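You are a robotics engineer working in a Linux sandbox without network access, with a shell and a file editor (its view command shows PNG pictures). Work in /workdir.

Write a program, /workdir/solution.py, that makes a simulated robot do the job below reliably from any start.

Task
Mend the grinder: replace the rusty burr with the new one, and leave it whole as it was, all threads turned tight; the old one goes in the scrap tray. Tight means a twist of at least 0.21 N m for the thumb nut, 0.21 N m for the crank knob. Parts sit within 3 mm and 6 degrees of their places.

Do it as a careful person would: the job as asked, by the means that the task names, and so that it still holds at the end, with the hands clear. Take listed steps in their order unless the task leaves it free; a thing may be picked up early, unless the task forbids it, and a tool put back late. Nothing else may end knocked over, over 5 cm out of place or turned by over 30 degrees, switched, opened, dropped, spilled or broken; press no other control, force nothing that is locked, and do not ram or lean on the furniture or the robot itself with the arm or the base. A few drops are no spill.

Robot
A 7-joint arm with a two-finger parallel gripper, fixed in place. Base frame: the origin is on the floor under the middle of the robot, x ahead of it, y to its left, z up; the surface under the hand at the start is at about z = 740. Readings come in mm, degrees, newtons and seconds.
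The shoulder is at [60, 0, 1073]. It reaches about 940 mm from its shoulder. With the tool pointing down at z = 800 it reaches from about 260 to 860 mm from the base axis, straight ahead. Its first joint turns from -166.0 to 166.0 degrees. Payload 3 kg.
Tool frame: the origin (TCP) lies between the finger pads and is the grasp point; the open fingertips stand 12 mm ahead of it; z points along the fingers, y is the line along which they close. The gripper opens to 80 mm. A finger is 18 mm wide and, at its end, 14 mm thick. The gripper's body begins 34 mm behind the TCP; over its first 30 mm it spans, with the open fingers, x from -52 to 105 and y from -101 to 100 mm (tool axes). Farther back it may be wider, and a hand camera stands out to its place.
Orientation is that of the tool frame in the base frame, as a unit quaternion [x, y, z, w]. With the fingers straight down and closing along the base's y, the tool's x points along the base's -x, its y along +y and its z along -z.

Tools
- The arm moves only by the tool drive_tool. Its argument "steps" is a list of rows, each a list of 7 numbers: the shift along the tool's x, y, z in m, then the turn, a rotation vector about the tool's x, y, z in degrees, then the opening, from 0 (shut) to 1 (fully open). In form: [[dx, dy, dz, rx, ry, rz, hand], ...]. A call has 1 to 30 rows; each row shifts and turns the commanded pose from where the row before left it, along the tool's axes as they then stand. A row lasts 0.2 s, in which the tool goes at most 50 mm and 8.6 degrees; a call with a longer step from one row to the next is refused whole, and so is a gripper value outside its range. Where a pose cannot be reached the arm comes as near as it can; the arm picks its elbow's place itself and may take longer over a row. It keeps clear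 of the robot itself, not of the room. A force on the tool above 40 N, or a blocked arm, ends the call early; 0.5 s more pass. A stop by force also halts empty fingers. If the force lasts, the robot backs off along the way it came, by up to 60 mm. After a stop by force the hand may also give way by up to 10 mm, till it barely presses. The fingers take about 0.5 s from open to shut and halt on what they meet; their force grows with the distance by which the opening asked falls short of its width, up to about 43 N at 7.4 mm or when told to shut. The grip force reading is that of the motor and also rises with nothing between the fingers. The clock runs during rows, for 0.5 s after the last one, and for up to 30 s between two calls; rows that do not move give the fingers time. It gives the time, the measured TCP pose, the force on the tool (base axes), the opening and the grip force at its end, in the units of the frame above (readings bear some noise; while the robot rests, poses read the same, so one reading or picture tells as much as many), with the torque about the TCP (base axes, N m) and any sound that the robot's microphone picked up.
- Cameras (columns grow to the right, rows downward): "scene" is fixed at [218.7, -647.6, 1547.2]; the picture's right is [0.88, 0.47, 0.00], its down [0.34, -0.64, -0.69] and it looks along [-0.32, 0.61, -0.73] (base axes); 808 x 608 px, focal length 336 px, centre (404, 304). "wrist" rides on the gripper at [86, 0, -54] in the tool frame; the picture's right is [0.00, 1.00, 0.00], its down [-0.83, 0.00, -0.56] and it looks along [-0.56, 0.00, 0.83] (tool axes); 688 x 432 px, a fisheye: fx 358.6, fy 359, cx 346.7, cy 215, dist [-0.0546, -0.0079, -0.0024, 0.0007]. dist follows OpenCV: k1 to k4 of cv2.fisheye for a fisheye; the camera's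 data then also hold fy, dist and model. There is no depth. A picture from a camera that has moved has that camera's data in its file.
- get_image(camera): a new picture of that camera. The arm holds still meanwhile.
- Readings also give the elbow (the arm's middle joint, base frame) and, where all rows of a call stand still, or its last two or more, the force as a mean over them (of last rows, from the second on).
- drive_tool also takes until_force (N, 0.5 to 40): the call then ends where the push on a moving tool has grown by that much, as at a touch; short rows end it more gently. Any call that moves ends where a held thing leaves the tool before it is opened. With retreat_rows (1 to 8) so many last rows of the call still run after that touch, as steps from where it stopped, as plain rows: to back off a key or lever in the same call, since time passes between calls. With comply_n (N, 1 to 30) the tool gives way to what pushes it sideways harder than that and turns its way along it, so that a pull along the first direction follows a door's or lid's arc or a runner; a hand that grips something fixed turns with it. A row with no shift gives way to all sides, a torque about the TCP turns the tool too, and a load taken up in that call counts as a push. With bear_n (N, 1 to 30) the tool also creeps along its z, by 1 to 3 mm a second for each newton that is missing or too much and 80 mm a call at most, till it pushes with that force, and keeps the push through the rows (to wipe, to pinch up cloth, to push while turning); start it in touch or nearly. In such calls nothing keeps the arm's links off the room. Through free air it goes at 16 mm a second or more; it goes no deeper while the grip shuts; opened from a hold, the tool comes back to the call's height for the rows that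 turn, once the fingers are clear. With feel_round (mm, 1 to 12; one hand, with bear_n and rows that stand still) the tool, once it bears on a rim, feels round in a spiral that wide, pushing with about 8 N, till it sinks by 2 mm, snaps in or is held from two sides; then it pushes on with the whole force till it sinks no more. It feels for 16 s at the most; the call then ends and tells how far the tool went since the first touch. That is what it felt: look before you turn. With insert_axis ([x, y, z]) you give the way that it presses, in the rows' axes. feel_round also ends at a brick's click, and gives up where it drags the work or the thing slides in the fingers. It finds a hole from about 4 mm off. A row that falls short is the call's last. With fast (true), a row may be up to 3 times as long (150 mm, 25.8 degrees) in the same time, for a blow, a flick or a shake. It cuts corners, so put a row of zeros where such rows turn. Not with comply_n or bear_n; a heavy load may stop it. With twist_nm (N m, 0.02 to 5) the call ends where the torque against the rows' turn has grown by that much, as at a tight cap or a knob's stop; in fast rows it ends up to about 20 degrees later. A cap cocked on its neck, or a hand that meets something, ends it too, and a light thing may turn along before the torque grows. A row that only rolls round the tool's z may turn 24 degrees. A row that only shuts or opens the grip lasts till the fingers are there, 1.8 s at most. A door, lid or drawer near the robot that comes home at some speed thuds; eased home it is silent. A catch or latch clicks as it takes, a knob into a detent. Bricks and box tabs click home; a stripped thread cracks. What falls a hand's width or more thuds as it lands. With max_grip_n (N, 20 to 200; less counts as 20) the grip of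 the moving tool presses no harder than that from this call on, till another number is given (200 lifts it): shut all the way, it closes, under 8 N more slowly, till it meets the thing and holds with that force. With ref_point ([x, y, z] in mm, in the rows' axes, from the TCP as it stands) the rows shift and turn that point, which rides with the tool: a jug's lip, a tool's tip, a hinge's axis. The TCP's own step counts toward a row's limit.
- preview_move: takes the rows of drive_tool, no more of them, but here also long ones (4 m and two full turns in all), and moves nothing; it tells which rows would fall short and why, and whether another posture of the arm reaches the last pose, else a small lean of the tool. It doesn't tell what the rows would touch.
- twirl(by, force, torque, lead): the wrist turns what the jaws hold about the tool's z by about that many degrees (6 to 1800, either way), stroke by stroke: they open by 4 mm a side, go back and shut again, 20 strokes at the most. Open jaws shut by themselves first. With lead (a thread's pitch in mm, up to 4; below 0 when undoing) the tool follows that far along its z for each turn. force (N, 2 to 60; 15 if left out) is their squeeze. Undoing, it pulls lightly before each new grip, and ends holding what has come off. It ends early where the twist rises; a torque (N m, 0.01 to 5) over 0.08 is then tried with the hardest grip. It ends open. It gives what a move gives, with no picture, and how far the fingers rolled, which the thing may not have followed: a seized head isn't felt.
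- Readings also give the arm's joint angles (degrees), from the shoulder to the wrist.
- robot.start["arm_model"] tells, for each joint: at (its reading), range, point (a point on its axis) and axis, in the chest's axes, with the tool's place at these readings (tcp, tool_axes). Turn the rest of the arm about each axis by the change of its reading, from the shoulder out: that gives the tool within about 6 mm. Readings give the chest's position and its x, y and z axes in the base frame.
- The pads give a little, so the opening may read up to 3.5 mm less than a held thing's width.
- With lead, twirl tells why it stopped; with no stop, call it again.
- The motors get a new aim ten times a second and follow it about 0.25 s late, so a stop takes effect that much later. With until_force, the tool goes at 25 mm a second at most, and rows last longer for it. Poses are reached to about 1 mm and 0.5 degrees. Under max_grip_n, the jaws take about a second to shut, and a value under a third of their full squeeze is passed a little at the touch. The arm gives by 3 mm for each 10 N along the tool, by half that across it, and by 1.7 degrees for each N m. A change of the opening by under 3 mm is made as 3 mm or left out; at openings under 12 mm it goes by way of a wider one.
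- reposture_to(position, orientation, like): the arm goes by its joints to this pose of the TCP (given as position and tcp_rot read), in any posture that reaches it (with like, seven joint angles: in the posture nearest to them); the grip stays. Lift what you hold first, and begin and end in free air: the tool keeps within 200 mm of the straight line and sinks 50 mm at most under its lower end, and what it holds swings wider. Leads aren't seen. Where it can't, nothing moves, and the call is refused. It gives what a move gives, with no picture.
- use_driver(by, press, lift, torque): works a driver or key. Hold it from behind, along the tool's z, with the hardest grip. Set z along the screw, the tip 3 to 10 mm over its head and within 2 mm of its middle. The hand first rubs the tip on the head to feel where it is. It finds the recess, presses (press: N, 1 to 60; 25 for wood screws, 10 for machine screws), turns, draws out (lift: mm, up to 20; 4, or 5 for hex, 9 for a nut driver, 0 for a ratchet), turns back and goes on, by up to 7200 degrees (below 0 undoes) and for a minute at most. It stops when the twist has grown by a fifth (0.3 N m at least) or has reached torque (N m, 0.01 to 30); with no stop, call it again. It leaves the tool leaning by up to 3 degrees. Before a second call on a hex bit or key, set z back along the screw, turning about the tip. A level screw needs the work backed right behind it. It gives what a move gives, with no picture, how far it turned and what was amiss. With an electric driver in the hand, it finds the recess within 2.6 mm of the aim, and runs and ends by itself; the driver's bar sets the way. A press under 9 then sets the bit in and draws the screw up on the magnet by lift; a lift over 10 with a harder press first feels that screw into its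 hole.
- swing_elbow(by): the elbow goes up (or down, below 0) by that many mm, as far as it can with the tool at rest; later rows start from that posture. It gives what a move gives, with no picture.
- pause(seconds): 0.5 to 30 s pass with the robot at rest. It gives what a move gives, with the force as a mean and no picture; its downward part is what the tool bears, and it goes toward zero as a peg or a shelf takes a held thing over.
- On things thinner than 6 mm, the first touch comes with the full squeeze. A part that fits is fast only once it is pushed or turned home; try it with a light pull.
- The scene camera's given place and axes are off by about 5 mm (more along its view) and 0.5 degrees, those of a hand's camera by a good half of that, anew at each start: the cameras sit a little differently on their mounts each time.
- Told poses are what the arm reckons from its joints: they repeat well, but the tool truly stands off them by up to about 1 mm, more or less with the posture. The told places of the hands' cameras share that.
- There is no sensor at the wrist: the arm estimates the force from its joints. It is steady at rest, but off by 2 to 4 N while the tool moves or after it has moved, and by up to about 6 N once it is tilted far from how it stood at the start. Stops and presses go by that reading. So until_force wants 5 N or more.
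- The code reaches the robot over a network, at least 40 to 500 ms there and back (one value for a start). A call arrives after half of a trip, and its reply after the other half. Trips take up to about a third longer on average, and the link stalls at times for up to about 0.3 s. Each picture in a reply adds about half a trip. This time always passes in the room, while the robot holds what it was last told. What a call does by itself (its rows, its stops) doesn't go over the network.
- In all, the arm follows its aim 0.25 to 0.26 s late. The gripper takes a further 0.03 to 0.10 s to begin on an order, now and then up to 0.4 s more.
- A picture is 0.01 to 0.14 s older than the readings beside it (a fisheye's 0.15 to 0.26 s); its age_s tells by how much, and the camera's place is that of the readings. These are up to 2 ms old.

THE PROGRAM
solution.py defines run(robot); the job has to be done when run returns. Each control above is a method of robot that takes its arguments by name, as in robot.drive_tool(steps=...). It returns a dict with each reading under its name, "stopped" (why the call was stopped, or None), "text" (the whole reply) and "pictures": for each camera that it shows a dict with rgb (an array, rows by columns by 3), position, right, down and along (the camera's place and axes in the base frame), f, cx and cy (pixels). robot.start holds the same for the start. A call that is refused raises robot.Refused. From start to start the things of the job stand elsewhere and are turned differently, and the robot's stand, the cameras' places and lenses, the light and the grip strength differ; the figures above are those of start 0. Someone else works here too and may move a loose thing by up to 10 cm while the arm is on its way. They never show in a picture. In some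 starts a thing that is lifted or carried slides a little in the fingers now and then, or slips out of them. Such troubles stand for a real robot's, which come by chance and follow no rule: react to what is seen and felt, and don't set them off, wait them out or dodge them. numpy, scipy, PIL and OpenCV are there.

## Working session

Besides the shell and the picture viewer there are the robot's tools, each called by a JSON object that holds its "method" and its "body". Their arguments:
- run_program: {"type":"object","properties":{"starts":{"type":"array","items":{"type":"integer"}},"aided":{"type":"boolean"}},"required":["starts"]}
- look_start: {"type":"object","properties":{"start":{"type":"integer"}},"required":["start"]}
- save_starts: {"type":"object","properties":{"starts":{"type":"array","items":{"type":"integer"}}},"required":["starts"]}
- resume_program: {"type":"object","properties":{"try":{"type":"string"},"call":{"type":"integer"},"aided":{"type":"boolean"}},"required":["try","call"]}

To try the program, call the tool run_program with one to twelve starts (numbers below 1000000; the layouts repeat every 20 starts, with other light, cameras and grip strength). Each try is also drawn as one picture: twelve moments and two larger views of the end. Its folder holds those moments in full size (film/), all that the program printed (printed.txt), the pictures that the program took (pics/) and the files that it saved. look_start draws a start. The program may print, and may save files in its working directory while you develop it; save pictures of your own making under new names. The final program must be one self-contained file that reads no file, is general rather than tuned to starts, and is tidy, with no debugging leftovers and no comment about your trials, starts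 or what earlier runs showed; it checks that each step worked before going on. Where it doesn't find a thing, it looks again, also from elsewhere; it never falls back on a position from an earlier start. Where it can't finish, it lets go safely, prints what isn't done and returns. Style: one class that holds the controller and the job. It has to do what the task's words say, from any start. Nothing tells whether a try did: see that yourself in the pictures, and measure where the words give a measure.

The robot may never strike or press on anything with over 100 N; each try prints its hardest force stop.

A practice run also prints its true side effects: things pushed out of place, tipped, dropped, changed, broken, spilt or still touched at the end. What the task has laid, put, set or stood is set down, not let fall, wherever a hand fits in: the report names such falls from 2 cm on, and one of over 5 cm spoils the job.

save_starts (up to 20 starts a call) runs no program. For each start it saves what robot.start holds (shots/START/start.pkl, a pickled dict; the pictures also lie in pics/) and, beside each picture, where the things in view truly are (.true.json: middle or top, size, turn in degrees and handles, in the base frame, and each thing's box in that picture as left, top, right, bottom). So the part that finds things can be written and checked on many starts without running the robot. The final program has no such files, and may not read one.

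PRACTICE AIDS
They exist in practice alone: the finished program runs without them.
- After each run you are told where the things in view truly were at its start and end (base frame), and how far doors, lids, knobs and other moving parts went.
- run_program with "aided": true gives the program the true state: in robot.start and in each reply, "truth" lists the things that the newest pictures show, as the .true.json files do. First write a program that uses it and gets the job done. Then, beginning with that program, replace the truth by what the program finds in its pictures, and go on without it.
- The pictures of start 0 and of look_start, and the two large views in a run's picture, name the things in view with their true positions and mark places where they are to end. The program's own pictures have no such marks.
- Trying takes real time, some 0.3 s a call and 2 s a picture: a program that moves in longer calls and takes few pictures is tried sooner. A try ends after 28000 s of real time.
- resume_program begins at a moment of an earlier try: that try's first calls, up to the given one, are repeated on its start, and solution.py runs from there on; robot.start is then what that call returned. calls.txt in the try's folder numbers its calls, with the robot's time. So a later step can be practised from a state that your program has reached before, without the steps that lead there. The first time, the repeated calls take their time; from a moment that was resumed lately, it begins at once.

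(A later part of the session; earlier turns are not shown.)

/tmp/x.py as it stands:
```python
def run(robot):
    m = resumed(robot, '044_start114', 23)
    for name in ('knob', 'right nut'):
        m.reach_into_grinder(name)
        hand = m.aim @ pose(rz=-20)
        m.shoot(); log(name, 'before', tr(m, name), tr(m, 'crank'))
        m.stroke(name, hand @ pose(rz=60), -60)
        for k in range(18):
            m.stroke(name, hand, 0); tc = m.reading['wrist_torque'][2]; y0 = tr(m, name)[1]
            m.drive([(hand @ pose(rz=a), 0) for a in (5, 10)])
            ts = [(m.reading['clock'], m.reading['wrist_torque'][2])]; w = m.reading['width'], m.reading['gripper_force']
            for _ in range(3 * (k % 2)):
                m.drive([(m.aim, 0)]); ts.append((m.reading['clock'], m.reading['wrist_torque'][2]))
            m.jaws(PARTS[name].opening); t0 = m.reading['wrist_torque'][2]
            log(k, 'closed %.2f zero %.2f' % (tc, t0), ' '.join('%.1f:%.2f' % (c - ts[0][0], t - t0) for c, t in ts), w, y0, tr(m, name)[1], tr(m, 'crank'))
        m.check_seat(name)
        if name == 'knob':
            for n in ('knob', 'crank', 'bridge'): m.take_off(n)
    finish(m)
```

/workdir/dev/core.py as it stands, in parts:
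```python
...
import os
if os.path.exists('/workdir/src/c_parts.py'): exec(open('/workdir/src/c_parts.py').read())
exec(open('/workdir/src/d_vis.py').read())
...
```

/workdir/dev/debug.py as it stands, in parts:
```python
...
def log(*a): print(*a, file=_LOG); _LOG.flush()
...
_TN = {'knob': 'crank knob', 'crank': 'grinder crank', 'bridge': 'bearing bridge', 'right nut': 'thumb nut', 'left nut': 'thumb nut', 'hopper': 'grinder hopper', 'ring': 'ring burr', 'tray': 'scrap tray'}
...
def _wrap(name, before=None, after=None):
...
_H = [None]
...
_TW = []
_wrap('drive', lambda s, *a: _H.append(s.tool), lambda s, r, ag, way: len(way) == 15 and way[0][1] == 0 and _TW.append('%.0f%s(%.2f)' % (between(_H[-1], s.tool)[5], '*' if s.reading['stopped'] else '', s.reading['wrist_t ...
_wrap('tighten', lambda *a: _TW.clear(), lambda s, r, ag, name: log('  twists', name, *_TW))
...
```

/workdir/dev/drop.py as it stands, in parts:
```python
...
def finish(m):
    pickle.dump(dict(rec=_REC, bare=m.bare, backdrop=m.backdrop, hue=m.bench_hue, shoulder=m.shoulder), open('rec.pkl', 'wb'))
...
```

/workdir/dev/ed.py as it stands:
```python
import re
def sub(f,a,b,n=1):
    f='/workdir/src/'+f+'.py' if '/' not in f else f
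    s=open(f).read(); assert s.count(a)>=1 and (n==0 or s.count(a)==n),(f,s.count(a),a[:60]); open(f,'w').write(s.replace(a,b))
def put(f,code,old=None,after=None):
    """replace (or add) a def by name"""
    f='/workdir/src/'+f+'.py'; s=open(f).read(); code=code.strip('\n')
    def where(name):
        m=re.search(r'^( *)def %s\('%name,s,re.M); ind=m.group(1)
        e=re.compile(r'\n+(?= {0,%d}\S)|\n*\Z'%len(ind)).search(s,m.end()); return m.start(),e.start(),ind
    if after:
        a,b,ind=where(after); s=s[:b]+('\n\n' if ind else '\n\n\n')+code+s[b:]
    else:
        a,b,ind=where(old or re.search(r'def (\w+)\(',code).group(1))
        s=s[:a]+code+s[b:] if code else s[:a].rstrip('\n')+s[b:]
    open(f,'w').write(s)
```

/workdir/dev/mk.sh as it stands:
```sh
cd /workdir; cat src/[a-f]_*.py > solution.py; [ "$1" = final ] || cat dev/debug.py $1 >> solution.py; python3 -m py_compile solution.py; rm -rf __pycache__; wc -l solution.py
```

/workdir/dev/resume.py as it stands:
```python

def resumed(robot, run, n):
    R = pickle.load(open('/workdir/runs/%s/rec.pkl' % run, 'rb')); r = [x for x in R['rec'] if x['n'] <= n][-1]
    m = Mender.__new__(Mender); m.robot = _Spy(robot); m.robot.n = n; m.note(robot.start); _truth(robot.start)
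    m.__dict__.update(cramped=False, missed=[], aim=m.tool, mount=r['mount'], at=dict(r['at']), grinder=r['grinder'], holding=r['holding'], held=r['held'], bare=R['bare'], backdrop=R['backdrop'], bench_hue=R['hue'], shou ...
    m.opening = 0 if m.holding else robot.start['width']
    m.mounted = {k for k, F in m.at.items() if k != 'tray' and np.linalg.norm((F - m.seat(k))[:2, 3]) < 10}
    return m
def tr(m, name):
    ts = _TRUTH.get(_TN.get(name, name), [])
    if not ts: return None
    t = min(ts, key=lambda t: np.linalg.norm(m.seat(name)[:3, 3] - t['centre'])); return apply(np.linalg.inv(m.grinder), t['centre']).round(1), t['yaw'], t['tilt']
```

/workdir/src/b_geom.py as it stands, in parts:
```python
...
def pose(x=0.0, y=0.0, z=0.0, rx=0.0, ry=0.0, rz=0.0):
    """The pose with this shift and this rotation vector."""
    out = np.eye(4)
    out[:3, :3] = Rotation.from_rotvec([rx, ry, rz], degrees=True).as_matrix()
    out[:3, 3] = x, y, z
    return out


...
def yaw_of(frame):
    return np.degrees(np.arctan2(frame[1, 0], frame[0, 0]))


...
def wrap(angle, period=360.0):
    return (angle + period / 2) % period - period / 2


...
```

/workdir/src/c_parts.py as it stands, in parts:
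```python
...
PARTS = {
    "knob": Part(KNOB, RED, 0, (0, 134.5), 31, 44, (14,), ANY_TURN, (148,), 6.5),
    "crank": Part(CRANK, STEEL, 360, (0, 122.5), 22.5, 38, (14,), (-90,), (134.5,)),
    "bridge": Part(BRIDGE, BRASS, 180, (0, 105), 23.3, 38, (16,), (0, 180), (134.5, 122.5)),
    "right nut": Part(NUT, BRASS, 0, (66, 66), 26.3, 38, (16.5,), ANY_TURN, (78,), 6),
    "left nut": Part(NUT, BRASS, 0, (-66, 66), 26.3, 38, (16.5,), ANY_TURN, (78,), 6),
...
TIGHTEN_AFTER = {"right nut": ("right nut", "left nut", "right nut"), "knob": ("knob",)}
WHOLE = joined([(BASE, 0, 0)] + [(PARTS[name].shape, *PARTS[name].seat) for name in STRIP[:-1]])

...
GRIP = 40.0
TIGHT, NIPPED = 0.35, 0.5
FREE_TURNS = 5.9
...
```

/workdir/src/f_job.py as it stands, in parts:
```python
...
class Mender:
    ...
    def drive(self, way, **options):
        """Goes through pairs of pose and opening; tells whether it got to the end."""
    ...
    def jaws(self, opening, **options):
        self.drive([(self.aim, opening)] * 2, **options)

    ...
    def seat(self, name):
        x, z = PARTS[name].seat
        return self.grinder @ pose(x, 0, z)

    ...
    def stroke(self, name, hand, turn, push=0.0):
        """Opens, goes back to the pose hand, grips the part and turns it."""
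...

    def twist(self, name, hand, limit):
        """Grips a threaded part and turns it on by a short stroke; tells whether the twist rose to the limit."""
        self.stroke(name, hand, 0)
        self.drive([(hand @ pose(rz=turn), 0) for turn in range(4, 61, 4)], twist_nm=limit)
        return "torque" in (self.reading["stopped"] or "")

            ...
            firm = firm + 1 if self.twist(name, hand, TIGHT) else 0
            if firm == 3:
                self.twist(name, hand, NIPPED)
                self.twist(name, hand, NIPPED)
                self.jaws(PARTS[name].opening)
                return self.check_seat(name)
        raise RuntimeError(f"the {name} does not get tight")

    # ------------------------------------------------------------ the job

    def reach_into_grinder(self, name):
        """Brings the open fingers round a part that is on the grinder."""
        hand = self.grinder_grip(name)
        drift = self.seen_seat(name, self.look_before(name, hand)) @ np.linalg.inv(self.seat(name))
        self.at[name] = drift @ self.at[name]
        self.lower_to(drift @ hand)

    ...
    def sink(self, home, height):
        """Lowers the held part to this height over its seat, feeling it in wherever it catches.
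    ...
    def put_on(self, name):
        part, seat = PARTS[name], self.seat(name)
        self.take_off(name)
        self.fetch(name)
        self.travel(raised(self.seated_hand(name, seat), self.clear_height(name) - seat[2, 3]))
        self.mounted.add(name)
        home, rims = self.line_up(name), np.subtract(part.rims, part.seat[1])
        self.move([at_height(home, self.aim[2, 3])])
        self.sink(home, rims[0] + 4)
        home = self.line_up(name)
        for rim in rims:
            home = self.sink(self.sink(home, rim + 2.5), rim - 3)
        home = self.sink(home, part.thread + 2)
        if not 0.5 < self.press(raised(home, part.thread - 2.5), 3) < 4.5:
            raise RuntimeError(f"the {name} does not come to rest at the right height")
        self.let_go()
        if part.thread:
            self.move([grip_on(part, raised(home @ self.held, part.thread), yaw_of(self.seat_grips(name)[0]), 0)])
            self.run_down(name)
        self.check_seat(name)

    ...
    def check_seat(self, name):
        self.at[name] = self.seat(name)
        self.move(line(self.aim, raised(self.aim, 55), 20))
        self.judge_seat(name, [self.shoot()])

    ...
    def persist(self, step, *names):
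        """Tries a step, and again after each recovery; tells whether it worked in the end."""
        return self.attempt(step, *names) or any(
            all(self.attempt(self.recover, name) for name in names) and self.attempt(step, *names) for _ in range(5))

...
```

```bash
cd /workdir; grep -v "^  #" runs/057_start114/log.txt | cut -c1-200; grep -i sound runs/057_start114/log.txt
```

```text
knob before (array([  1.3,  -0.2, 143.7]), -45.0, 0) (array([  1.3,  39.4, 149.7]), -45.0, 0)
0 closed 0.19 zero 0.21 0.0:-0.03 (31.0, 39.9) 15.0 5.0 (array([  1.3,  39.4, 149.7]), -45.0, 0)
1 closed 0.17 zero 0.43 0.0:0.01 0.7:0.02 1.5:0.03 2.3:0.04 (30.1, 40.1) 5.0 -6.0 (array([  1.3,  39.4, 149.7]), -45.0, 0)
2 closed 0.21 zero 0.14 0.0:-0.04 (29.4, 39.8) -4.0 -13.0 (array([  1.3,  39.4, 149.7]), -45.0, 0)
3 closed 0.13 zero 0.26 0.0:0.05 0.8:-0.02 1.5:-0.02 2.3:-0.04 (30.4, 39.9) -13.0 -23.0 (array([  1.3,  39.4, 149.7]), -45.0, 0)
4 closed 0.29 zero 0.28 0.0:0.08 (31.0, 39.4) -22.0 -32.0 (array([  2. ,  38.7, 149.7]), -45.0, 0)
5 closed 0.16 zero 0.18 0.0:0.05 0.8:0.00 1.5:0.00 2.3:-0.01 (31.0, 39.9) -32.0 -41.0 (array([  2. ,  38.7, 149.7]), -45.0, 0)
6 closed 0.03 zero 0.36 0.0:0.13 (29.8, 40.2) -41.0 -51.0 (array([  2. ,  38.7, 149.7]), -45.0, 0)
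7 closed 0.07 zero 0.37 0.0:0.10 0.7:0.02 1.5:0.00 2.2:0.01 (29.4, 40.0) -51.0 -59.0 (array([  2. ,  38.7, 149.7]), -45.0, 0)
8 closed 0.38 zero 0.15 0.0:0.19 (30.7, 39.8) -60.0 -69.0 (array([  2. ,  38.7, 149.7]), -46.0, 0)
9 closed 0.08 zero 0.30 0.0:0.28 0.7:0.15 1.5:0.13 2.3:0.10 (31.0, 39.9) -69.0 -79.0 (array([  2. ,  38.7, 149.7]), -46.0, 0)
10 closed 0.12 zero 0.25 0.0:0.25 (31.0, 40.1) -76.0 -86.0 (array([  2. ,  38.7, 149.7]), -46.0, 0)
11 closed 0.13 zero 0.10 0.0:0.26 0.8:0.23 1.5:0.13 2.3:0.13 (29.8, 40.1) -86.0 -96.0 (array([  2.7,  39.4, 149.7]), -46.0, 0)
12 closed 0.28 zero 0.30 0.0:0.36 (29.4, 40.0) -96.0 -102.0 (array([  2.7,  39.4, 149.7]), -47.0, 0)
13 closed 0.21 zero 0.32 0.0:0.27 0.8:0.14 1.6:0.09 2.3:0.02 (29.4, 40.1) -100.0 -102.0 (array([  2.7,  39.4, 149.7]), -47.0, 0)
14 closed 0.12 zero 0.11 0.0:0.26 (29.4, 39.8) -102.0 -102.0 (array([  2.7,  39.4, 149.7]), -47.0, 0)
15 closed 0.15 zero 0.18 0.0:0.43 0.7:0.30 1.5:0.25 2.2:0.25 (29.4, 36.7) -101.0 -102.0 (array([  3.4,  38.7, 149.7]), -47.0, 0)
16 closed 0.19 zero 0.22 0.0:0.17 (29.4, 35.9) -102.0 -102.0 (array([  3.4,  38.7, 149.7]), -47.0, 0)
17 closed 0.00 zero 0.15 0.0:0.22 0.7:0.14 1.5:0.13 2.3:0.11 (29.4, 39.9) -102.0 -103.0 (array([  3.4,  38.7, 149.7]), -47.0, 0)
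right nut before (array([67.8, -0.2, 73.7]), -45.0, 0) (array([173.9, -82.1,  27.7]), -63.0, 0)
0 closed 0.37 zero 0.17 0.0:-0.03 (26.9, 39.8) 15.0 4.0 (array([173.9, -82.1,  27.7]), -63.0, 0)
1 closed 0.24 zero 0.31 0.0:0.01 0.7:0.01 1.5:0.02 2.2:0.02 (25.9, 39.8) 4.0 -6.0 (array([173.9, -82.1,  27.7]), -63.0, 0)
2 closed 0.21 zero 0.08 0.0:-0.01 (25.3, 39.7) -3.0 -13.0 (array([173.9, -82.1,  27.7]), -63.0, 0)
3 closed 0.18 zero 0.30 0.0:0.04 0.7:0.06 1.5:0.03 2.2:0.05 (25.3, 39.9) -13.0 -12.0 (array([173.9, -82.1,  27.7]), -63.0, 0)
4 closed 0.16 zero 0.30 0.0:0.02 (25.3, 40.1) -12.0 -12.0 (array([173.9, -82.1,  27.7]), -63.0, 0)
5 closed 0.26 zero 0.31 0.0:0.00 0.7:0.00 1.5:0.00 2.2:0.00 (25.3, 40.0) -12.0 -12.0 (array([173.9, -82.1,  27.7]), -63.0, 0)
6 closed 0.21 zero 0.28 0.0:0.05 (25.3, 40.0) -12.0 -12.0 (array([173.9, -82.1,  27.7]), -63.0, 0)
7 closed 0.21 zero 0.22 0.0:-0.01 0.8:-0.04 1.5:-0.02 2.3:-0.01 (25.3, 40.0) -12.0 -12.0 (array([173.9, -82.1,  27.7]), -63.0, 0)
8 closed 0.33 zero 0.18 0.0:0.02 (25.3, 40.4) -11.0 -12.0 (array([173.9, -82.1,  27.7]), -63.0, 0)
9 closed 0.30 zero 0.12 0.0:-0.02 0.7:0.01 1.5:0.00 2.3:-0.01 (25.3, 40.0) -11.0 -12.0 (array([173.9, -82.1,  27.7]), -63.0, 0)
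10 closed -0.10 zero 0.12 0.0:0.04 (25.3, 40.2) -12.0 -12.0 (array([173.9, -82.1,  27.7]), -63.0, 0)
11 closed 0.10 zero 0.05 0.0:0.03 0.8:0.00 1.5:-0.02 2.3:-0.03 (25.3, 40.2) -12.0 -11.0 (array([173.9, -82.1,  27.7]), -63.0, 0)
12 closed 0.20 zero 0.30 0.0:0.00 (25.3, 39.9) -11.0 -11.0 (array([173.9, -82.1,  27.7]), -63.0, 0)
13 closed 0.17 zero 0.18 0.0:-0.02 0.8:-0.06 1.5:-0.05 2.3:-0.04 (25.3, 40.1) -2.0 -12.0 (array([173.9, -82.1,  27.7]), -63.0, 0)
14 closed 0.21 zero 0.21 0.0:-0.06 (25.3, 40.0) -12.0 -11.0 (array([173.9, -82.1,  27.7]), -63.0, 0)
15 closed 0.27 zero 0.03 0.0:0.17 0.7:0.11 1.5:0.07 2.2:0.04 (25.3, 40.4) -2.0 -13.0 (array([173.9, -82.1,  27.7]), -63.0, 0)
16 closed 0.38 zero 0.06 0.0:0.01 (25.3, 40.3) -13.0 -12.0 (array([173.9, -82.1,  27.7]), -63.0, 0)
17 closed 0.16 zero 0.18 0.0:0.03 0.8:0.01 1.6:0.01 2.3:0.01 (25.3, 40.2) -3.0 -13.0 (array([173.9, -82.1,  27.7]), -63.0, 0)
```

```bash
cd /workdir; python3 - <<'E'
exec(open('dev/ed.py').read())
s=open('src/f_job.py').read()
a=s.index('    def twist(self'); b=s.index('    # ------------------------------------------------------------ the job')
s=s[:a]+'''    def twist(self, name, hand, turn):
        """Turns a threaded part on by a slow stroke; gives the twist with which it then holds against the hand.

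        The torque reading drifts as the arm moves, so its zero is read right after, with the fingers open.
        """
        self.stroke(name, hand, 0)
        if not self.drive([(hand @ pose(rz=angle), 0) for angle in range(4, turn + 1, 4)]):
            raise RuntimeError(f"the hand was stopped while tightening the {name}")
        wound_up = self.reading["wrist_torque"][2]
        self.jaws(PARTS[name].opening)
        return wound_up - self.reading["wrist_torque"][2]

    def tighten(self, name):
        """Turns a threaded part on till it has twice held more than the twist asked; beyond that the pads slip.

        The strokes differ in length, as pads that end on a corner of the part hold little.
        """
        self.reach_into_grinder(name)
        hand, firm = self.aim @ pose(rz=-30), 0
        for turn in (40, 64, 52) * 8:
            firm += self.twist(name, hand, turn) > TIGHT
            if firm == 2:
                return self.check_seat(name)
        raise RuntimeError(f"the {name} does not get tight")

'''+s[b:]
open('src/f_job.py','w').write(s)
s=open('src/c_parts.py').read().replace('TIGHT, NIPPED = 0.35, 0.5','TIGHT = 0.22'); open('src/c_parts.py','w').write(s)
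s=open('dev/debug.py').read()
a=s.index("_wrap('drive', lambda s, *a: _H.append"); b=s.index('\n',a)
s=s[:a]+"""def _yw(s, name):
    ts = _TRUTH.get(_TN.get(name, name))
    return '(%.0f)' % wrap(min(ts, key=lambda t: np.linalg.norm(s.seat(name)[:3, 3] - t['centre']))['yaw'] - yaw_of(s.grinder)) if ts else ''
_wrap('twist', None, lambda s, r, ag, name, hand, turn: _TW.append('%.2f%s%s' % (r, _yw(s, name), _yw(s, 'crank') if name == 'knob' else '')))"""+s[b:]
open('dev/debug.py','w').write(s)
E
for k in 101 105 106 110 116 119 114; do echo $k $(grep "== persist tighten" runs/044_start$k/log.txt | sed 's/.*#\([0-9]*\).*/\1/') $(grep closed runs/044_start$k/log.txt | head -2 | cut -d' ' -f5,6); done
cat > /tmp/xt.py <<'E'
def run(robot):
    m = resumed(robot, 'RUN', N0)
    def more(name, n):
        m.reach_into_grinder(name); hand = m.aim @ pose(rz=-30); _TW.clear()
        for turn in ((40, 64, 52) * 3)[:n]: m.twist(name, hand, turn)
        log('  twists MORE', name, *_TW); m.check_seat(name)
    for name in ('right nut', 'left nut', 'right nut'): m.persist(m.tighten, name)
    for name in ('left nut', 'right nut'): more(name, 6)
    for name in ('bridge', 'crank', 'knob'): m.persist(m.put_on, name); log('  twists crank', tr(m, 'crank'), yaw_of(m.grinder))
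    m.persist(m.tighten, 'knob'); more('knob', 6)
    finish(m)
E
sed 's/RUN/044_start114/; s/N0/425/' /tmp/xt.py > /tmp/x.py; sh dev/mk.sh "dev/resume.py dev/drop.py /tmp/x.py"
```

```text
101 424 444 463 554 22.3 37.0 23.2 37.0
105 392 416 435 526 22.3 36.5 23.4 36.8
106 408 428 446 536 22.3 43.0 23.4 42.7
110 409 429 448 543 22.3 43.4 23.5 42.6
116 419 437 456 550 22.4 36.3 23.5 36.5
119 384 404 423 517 22.4 42.1 23.5 41.8
114 425 443 462 551 22.4 40.3 23.4 40.1
1677 solution.py
```

{"method": "resume_program", "body": {"try": "044_start114", "call": 425, "aided": true}}

```text
start 114: the program ran to its end; ended at 1638 s after 245 calls; force stops 0; side effects: none; picture: runs/058_start114/film.png
truly, at the start (base frame, mm): new burr middle [511.0, 553.0, 755.0], turned -108.0 degrees; ring burr middle [550.0, 409.0, 787.0], turned -45.0 degrees; grinder hopper middle [550.0, 409.0, 822.0], turned -45.0 degrees; bearing bridge middle [550.0, 409.0, 854.0], turned -45.0 degrees; grinder crank middle [578.0, 437.0, 890.0], turned -45.0 degrees; thumb nut middle [503.0, 455.0, 814.0], turned -45.0 degrees; thumb nut middle [597.0, 362.0, 814.0], turned -45.0 degrees; crank knob middle [550.0, 409.0, 884.0], turned -45.0 degrees; rusty burr middle [550.0, 409.0, 793.0], turned -45.0 degrees; scrap tray top [269.0, 518.0, 744.0], turned -168.0 degrees
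truly, at the end (base frame, mm): new burr middle [550.0, 409.0, 793.0], turned 136.0 degrees; ring burr middle [549.0, 409.0, 787.0], turned -41.0 degrees; grinder hopper middle [549.0, 409.0, 822.0], turned -45.0 degrees; bearing bridge middle [551.0, 409.0, 854.0], turned -47.0 degrees; grinder crank middle [581.0, 433.0, 890.0], turned -52.0 degrees; thumb nut middle [503.0, 455.0, 814.0], turned -177.0 degrees; thumb nut middle [597.0, 362.0, 814.0], turned -179.0 degrees; crank knob middle [550.0, 409.0, 884.0], turned 109.0 degrees; rusty burr middle [733.0, 452.0, 755.0], turned -36.0 degrees; scrap tray top [269.0, 518.0, 744.0], turned -168.0 degrees; leaflet middle [737.0, 671.0, 873.0], turned -36.0 degrees; scrap tray middle [269.0, 518.0, 752.0], turned -78.0 degrees
Trouble: the crank slipped out of the fingers.
```

```bash
cd /workdir; grep -i "twists\|!!\|sound\|STOP" runs/058_start114/log.txt | cut -c1-300
```

```text
  twists right nut 0.15(-65) -0.04(-110) 0.47(-128) 0.06(-129) 0.26(-130)
  twists left nut 0.71(-120) 0.21(-128) 0.62(-129)
  twists right nut -0.08(-130) 0.33(-131) 0.67(-131)
  twists MORE left nut -0.08(-129) 0.30(-130) 0.40(-131) 0.01(-131) 0.38(-132) 0.38(-133)
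  twists MORE right nut -0.14(-132) 0.39(-132) 0.43(-133) -0.01(-133) 0.33(-134) 0.22(-135)
  twists crank (array([173.9, -82.1,  27.7]), -63.0, 0) -45.01885267560656
  #562 STOPPED stopped in row 4: the held thing left the tool; the commanded pose is now the measured one [0.7, 0.9, 0.2] 0.0 [577.6, 212.7, 826.1]
!! Trouble: the crank slipped out of the fingers.
  twists crank (array([  1.3,  40.8, 147.7]), -45.0, 5) -45.01885267560656
  twists crank (array([  2. ,  40.1, 148.7]), -46.0, 2) -45.01885267560656
  twists knob 0.00(70)(-1) 0.02(6)(-1) -0.01(-47)(-1) 0.05(-86)(-1) 0.34(-147)(-2) 0.47(-178)(-3)
  twists MORE knob 0.69(167)(-4) 0.02(165)(-4) 0.34(161)(-5) 0.69(159)(-5) 0.31(157)(-6) 0.54(154)(-7)
```

```bash
cd /workdir; python3 - <<'E'
exec(open('dev/ed.py').read())
s=open('src/f_job.py').read()
s=s.replace("""        home = self.sink(home, part.thread + 2)
""","""        home = self.sink(seat @ pose(rz=SET_BACK.get(name, 0)) @ np.linalg.inv(seat) @ home, part.thread + 2)
""")
open('src/f_job.py','w').write(s)
s=open('src/c_parts.py').read().replace('WHOLE = joined','''# The knob drags the crank round a little as it gets tight, so the crank is put on turned the other way.
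SET_BACK = {"crank": 2.5}
WHOLE = joined'''); open('src/c_parts.py','w').write(s)
E
cat > /tmp/x.py <<'E'
def run(robot):
    m = resumed(robot, '044_start114', 480)
    for name in ('bridge', 'crank', 'knob'): m.persist(m.put_on, name); log('  twists crank', tr(m, 'crank'), yaw_of(m.grinder))
    m.persist(m.tighten, 'knob')
    finish(m)
E
sh dev/mk.sh "dev/resume.py dev/drop.py /tmp/x.py"
```

```text
1673 solution.py
```

{"method": "resume_program", "body": {"try": "044_start114", "call": 480, "aided": true}}

```text
start 114: the program ran to its end; ended at 1440 s after 127 calls; force stops 0; side effects: none; picture: runs/059_start114/film.png
truly, at the start (base frame, mm): new burr middle [511.0, 553.0, 755.0], turned -108.0 degrees; ring burr middle [550.0, 409.0, 787.0], turned -45.0 degrees; grinder hopper middle [550.0, 409.0, 822.0], turned -45.0 degrees; bearing bridge middle [550.0, 409.0, 854.0], turned -45.0 degrees; grinder crank middle [578.0, 437.0, 890.0], turned -45.0 degrees; thumb nut middle [503.0, 455.0, 814.0], turned -45.0 degrees; thumb nut middle [597.0, 362.0, 814.0], turned -45.0 degrees; crank knob middle [550.0, 409.0, 884.0], turned -45.0 degrees; rusty burr middle [550.0, 409.0, 793.0], turned -45.0 degrees; scrap tray top [269.0, 518.0, 744.0], turned -168.0 degrees
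truly, at the end (base frame, mm): new burr middle [550.0, 409.0, 793.0], turned 135.0 degrees; ring burr middle [549.0, 409.0, 787.0], turned -41.0 degrees; grinder hopper middle [550.0, 409.0, 822.0], turned -45.0 degrees; bearing bridge middle [551.0, 409.0, 854.0], turned -46.0 degrees; grinder crank middle [579.0, 436.0, 890.0], turned -47.0 degrees; thumb nut middle [503.0, 455.0, 814.0], turned -163.0 degrees; thumb nut middle [597.0, 362.0, 814.0], turned 174.0 degrees; crank knob middle [550.0, 409.0, 884.0], turned 137.0 degrees; rusty burr middle [733.0, 452.0, 755.0], turned -36.0 degrees; scrap tray top [269.0, 518.0, 744.0], turned -168.0 degrees; leaflet middle [737.0, 671.0, 873.0], turned -36.0 degrees; scrap tray middle [269.0, 518.0, 752.0], turned -78.0 degrees
Trouble: the crank does not come to rest at the right height.
```

```bash
cd /workdir; grep -i "twists\|!!\|sound\|STOP\|seat\|FEEL" runs/059_start114/log.txt | cut -c1-300
```

```text
  #502 seat bridge 0.76 [ 1.4  0.   1.3 -0.1  0.6  0.6] ERR [0.3 0.1 1.4] yaw -44.5/-44.0 tilt 0.6/0
  twists crank (array([173.9, -82.1,  27.7]), -63.0, 0) -45.01885267560656
!! Trouble: the crank does not come to rest at the right height.
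  #520 STOPPED stopped in row 5: the force on the tool changed by as much as was asked; the commanded pose now lies on the row's line, as far along as the tool got [-0.9, 0.4, -1.9] 22.4 [548.9, 409.3, 880.0]
  #551 seat crank 0.77 [ 0.2  0.1  0.9 -3.1 -0.5 -0. ] ERR [-0.7  1.2  1.5] yaw -45.0/-45.0 tilt 3.2/5
  twists crank (array([  1.3,  40.8, 147.7]), -45.0, 5) -45.01885267560656
  #582 seat knob 0.75 [-0.7  0.6  1.3  0.3  1.3  0. ] ERR [-0.8  1.7  1.1] yaw -45.0/65.0 tilt 1.4/0
  twists crank (array([  1.3,  39.4, 148.7]), -45.0, 2) -45.01885267560656
  #607 seat knob 0.79 [-1.1  0.6  1.4  0.7  1.3 -0. ] ERR [-1.   2.   2.3] yaw -45.0/137.0 tilt 1.5/0
  twists knob 0.10(69)(0) 0.02(5)(0) -0.07(-47)(0) 0.14(-87)(0) 0.39(-147)(-1) 0.66(-178)(-2)
```

```bash
cd /workdir; sed -n '/put_on crank/,/put_on knob/p' runs/059_start114/log.txt | cut -c1-200; echo; sed -n '/put_on crank/,/put_on knob/p' runs/044_start114/log.txt | cut -c1-200; for f in runs/044_*/log.txt; do sed -n '/put_on crank/,/put_on knob/p' $f | grep press | tail -2 | cut -c1-100| tr '\n' ' '; echo; done
```

```text
== persist put_on crank #502 t=1228 cpu=4
  #504 confirm crank True [0.11 0.17 0.66 0.13 0.14 0.66 0.26 0.28 0.66] [ 160. -119.    0.] ERR [-0.8  1.4  0.4] yaw -63.2/-63.0 tilt 0.0/0
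  #506 press 0.2 [ 0.56 -0.43] [-0.7, 1.3, 2.3] 
  #508 confirm crank True [0.12 0.18 0.69 0.15 0.16 0.69 0.25 0.26 0.69] [ 160. -119.    0.] ERR [-0.8  1.3  0.5] yaw -63.1/-63.0 tilt 0.0/0
  #510 closed 22.4 40.2 [559.  22. 755. 184.   0.] [ 12.  35.   9. 122. -13.  24.   5.]
  #512 hold [-0.  -0.3 -0.5  0. ] 0.49 w 22.4 ERR [-0.6  0.2  3. ] yaw -45.9/-45.0 tilt 0.1/3
  #514 press -0.6 [-0.37 -0.08] [-0.9, 0.3, -0.9] foot 137.9
  #515 hold [-0.  -0.   0.1  0. ] 0.45 w 22.4 ERR [-0.9  0.1  3.1] yaw -44.5/-44.0 tilt 0.2/3
  #516 press -0.7 [-0.04 -0.09] [-0.9, 0.0, -1.0] foot 136.3
  #517 press -0.3 [-0.04 -0.19] [0.1, -0.1, -0.9] foot 131.2
  #518 press 1.0 [ 0.03 -0.08] [-2.4, -0.7, 2.3] foot 125.5
  #519 press 5.4 [ 0.03 -0.08] [-5.0, -3.1, 10.8] foot 125.4
!! Trouble: the crank does not come to rest at the right height.
== recover crank #519 t=1257 cpu=6
  #520 STOPPED stopped in row 5: the force on the tool changed by as much as was asked; the commanded pose now lies on the row's line, as far along as the tool got [-0.9, 0.4, -1.9] 22.4 [548.9, 409.3
  #520 press -14.0 [ 0.03 -0.08] [-0.9, 0.4, -1.9] foot 126.0
  #521 press 0.2 [ 0.01 -0.02] [-1.5, 0.3, -2.8] foot 129.2
  #522 press -0.3 [ 0.13 -0.38] [-1.7, 1.5, -2.2] foot 139.7
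  #524 hold [-0.   0.1 -0.1  0. ] 0.47 w 22.4 ERR [-1.8  0.3  3.3] yaw -41.4/-42.0 tilt 0.2/3
  #526 hold [-0.   0.1  0.5  0. ] 0.56 w 22.4 ERR [-0.6  0.4  2.3] yaw -59.9/-59.0 tilt 0.1/3
  #528 press 2.3 [1.39 0.36] [-1.6, -0.2, 6.7] foot 0.3
  #531 confirm crank True [0.16 0.16 0.72 0.2  0.23 0.72 0.73 0.31 0.73] [ 161. -118.    0.] ERR [0.3 1.5 0.4] yaw -59.8/-60.0 tilt 0.0/0
  #533 confirm crank True [0.12 0.16 0.67 0.17 0.15 0.67 0.29 0.27 0.67] [ 161. -119.    0.] ERR [-0.2  1.4  0.4] yaw -59.8/-60.0 tilt 0.0/0
  #535 press 0.2 [0.36 0.33] [0.9, 0.0, 2.3] 
  #537 confirm crank True [0.12 0.19 0.7  0.19 0.14 0.7  0.27 0.25 0.73] [ 161. -119.    0.] ERR [-0.2  1.3  0.6] yaw -59.5/-60.0 tilt 0.0/0
  #539 closed 22.4 40.0 [561.  22. 755. 188.  -0.] [ 12.  36.   9. 122. -13.  23.   1.]
  #541 hold [0.  0.1 0.1 0. ] 0.62 w 22.4 ERR [-0.5  0.6  0.7] yaw -45.7/-46.0 tilt 0.3/0
  #543 press 0.3 [-0.29 -0.23] [0.2, 0.2, -0.9] foot 138.8
  #544 hold [ 0.   0.  -0.1  0. ] 0.60 w 22.4 ERR [-0.9  0.7  0.1] yaw -44.9/-45.0 tilt 0.2/0
  #545 press 0.5 [0.47 0.07] [0.0, 0.1, -0.4] foot 137.5
  #546 press -0.1 [ 0.67 -0.23] [0.8, 0.3, -0.3] foot 131.4
  #547 press 0.3 [-0.12 -0.35] [-1.4, -2.5, 0.2] foot 124.8
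  #548 press 2.7 [ 0.08 -0.55] [-3.1, -1.9, 4.2] foot 122.7
  #551 seat crank 0.77 [ 0.2  0.1  0.9 -3.1 -0.5 -0. ] ERR [-0.7  1.2  1.5] yaw -45.0/-45.0 tilt 3.2/5
  twists crank (array([  1.3,  40.8, 147.7]), -45.0, 5) -45.01885267560656
== persist put_on knob #551 t=1304 cpu=11

== persist put_on crank #502 t=1228 cpu=89
  #504 confirm crank True [0.12 0.15 0.66 0.16 0.16 0.66 0.28 0.26 0.66] [ 160. -119.    0.] 
  #506 press -0.2 [ 0.13 -0.1 ] [-0.2, 1.5, 2.2] 
  #508 confirm crank True [0.12 0.17 0.67 0.18 0.16 0.67 0.23 0.25 0.67] [ 160. -119.    0.] 
  #510 closed 22.4 39.6 [560.  22. 754. 185.   0.] [ 12.  36.   9. 122. -14.  23.   5.]
  #512 hold [0.  0.1 0.5 0. ] 0.64 w 22.4 
  #514 press 0.0 [0.21 0.31] [-1.4, 0.3, -0.5] foot 138.5
  #515 hold [-0.   0.2 -0.3  0. ] 0.63 w 22.4 
  #516 press 0.1 [ 0.19 -0.25] [-1.3, 0.5, -0.8] foot 137.1
  #517 press -0.6 [ 0.29 -0.05] [-0.8, -0.5, 0.0] foot 130.9
  #518 press 0.3 [ 0.19 -0.25] [-1.7, -0.4, 0.0] foot 124.8
  #519 press 2.6 [ 0.39 -0.45] [-2.7, -1.4, 4.8] foot 122.6
  #522 seat crank 0.78 [ 0.6 -0.2  1.1 -3.4 -0.3  0. ] 
== persist put_on knob #522 t=1261 cpu=92
  #521 press -0.7 [-0.09 -0.08] [0.2, -0.5, 1.4] foot 123.8   #522 press 2.7 [-0.19 -0.18] [-2.1, 1.4, 6.2] foot 122.7 
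  #553 press 0.5 [-0.16 -0.23] [0.3, 0.0, 0.8] foot 125.0   #554 press 2.5 [ 0.14 -0.23] [-1.3, -0.2, 4.7] foot 122.5 
  #590 press 0.1 [-0.12 -0.4 ] [-0.1, -0.2, -0.3] foot 124.6   #591 press 2.4 [ 0.58 -0.2 ] [-1.3, -0.7, 4.5] foot 122.4 
  #493 press 0.1 [-0.75 -0.  ] [1.7, -1.1, -0.6] foot 124.6   #494 press 2.6 [-0.65 -0.1 ] [-0.2, -1.5, 3.3] foot 122.6 
  #503 press -0.0 [-0.18 -0.38] [-1.4, -0.8, -3.3] foot 124.5   #504 press 2.8 [-0.28 -0.48] [-3.3, -2.4, 1.0] foot 122.8 
  #540 press -0.4 [ 0.52 -0.14] [0.3, 1.1, -0.5] foot 124.1   #541 press 2.8 [0.52 0.16] [-0.3, -1.0, 5.1] foot 122.8 
  #510 press 0.4 [-0.2 -0.1] [-0.9, -0.4, -2.8] foot 124.9   #511 press 2.9 [-0.1 -0.1] [-2.8, -2.1, 2.3] foot 122.9 

  #518 press 0.3 [ 0.19 -0.25] [-1.7, -0.4, 0.0] foot 124.8   #519 press 2.6 [ 0.39 -0.45] [-2.7, -1.4, 4.8] foot 122.6 
  #517 press -0.0 [0.1 0.2] [-1.9, 0.1, 0.8] foot 124.5   #518 press 3.0 [-0.3  0.2] [-2.6, -0.5, 5.0] foot 123.0 
  #484 press 0.0 [0.2 0.1] [-3.3, 0.3, 1.3] foot 124.5   #485 press 2.8 [ 0.  -0.1] [-6.5, 2.1, 6.9] foot 122.8 
```

```bash
cd /workdir; python3 - <<'E'
s=open('src/f_job.py').read()
s=s.replace("""        home = self.sink(seat @ pose(rz=SET_BACK.get(name, 0)) @ np.linalg.inv(seat) @ home, part.thread + 2)
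""","""        home = self.sink(home, part.thread + 2)
""")
s=s.replace('''        """Turns a threaded part on till it has twice held more than the twist asked; beyond that the pads slip.

        The strokes differ in length, as pads that end on a corner of the part hold little.
''','''        """Turns a threaded part on till it has held the twist asked on two strokes, or double that on one.

        The pads slip before the thread takes harm.  The strokes differ, as pads that end past a corner hold little.
''')
s=s.replace('''            firm += self.twist(name, hand, turn) > TIGHT
            if firm == 2:
''','''            firm += max(self.twist(name, hand, turn), 0) // TIGHT
            if firm >= 2:
''')
open('src/f_job.py','w').write(s)
s=open('src/c_parts.py').read().replace('''# The knob drags the crank round a little as it gets tight, so the crank is put on turned the other way.
SET_BACK = {"crank": 2.5}
''',''); open('src/c_parts.py','w').write(s)
E
sh dev/mk.sh; awk 'length>120' src/*.py; cp -r src dev/bak/src_060
```

```text
1615 solution.py
```

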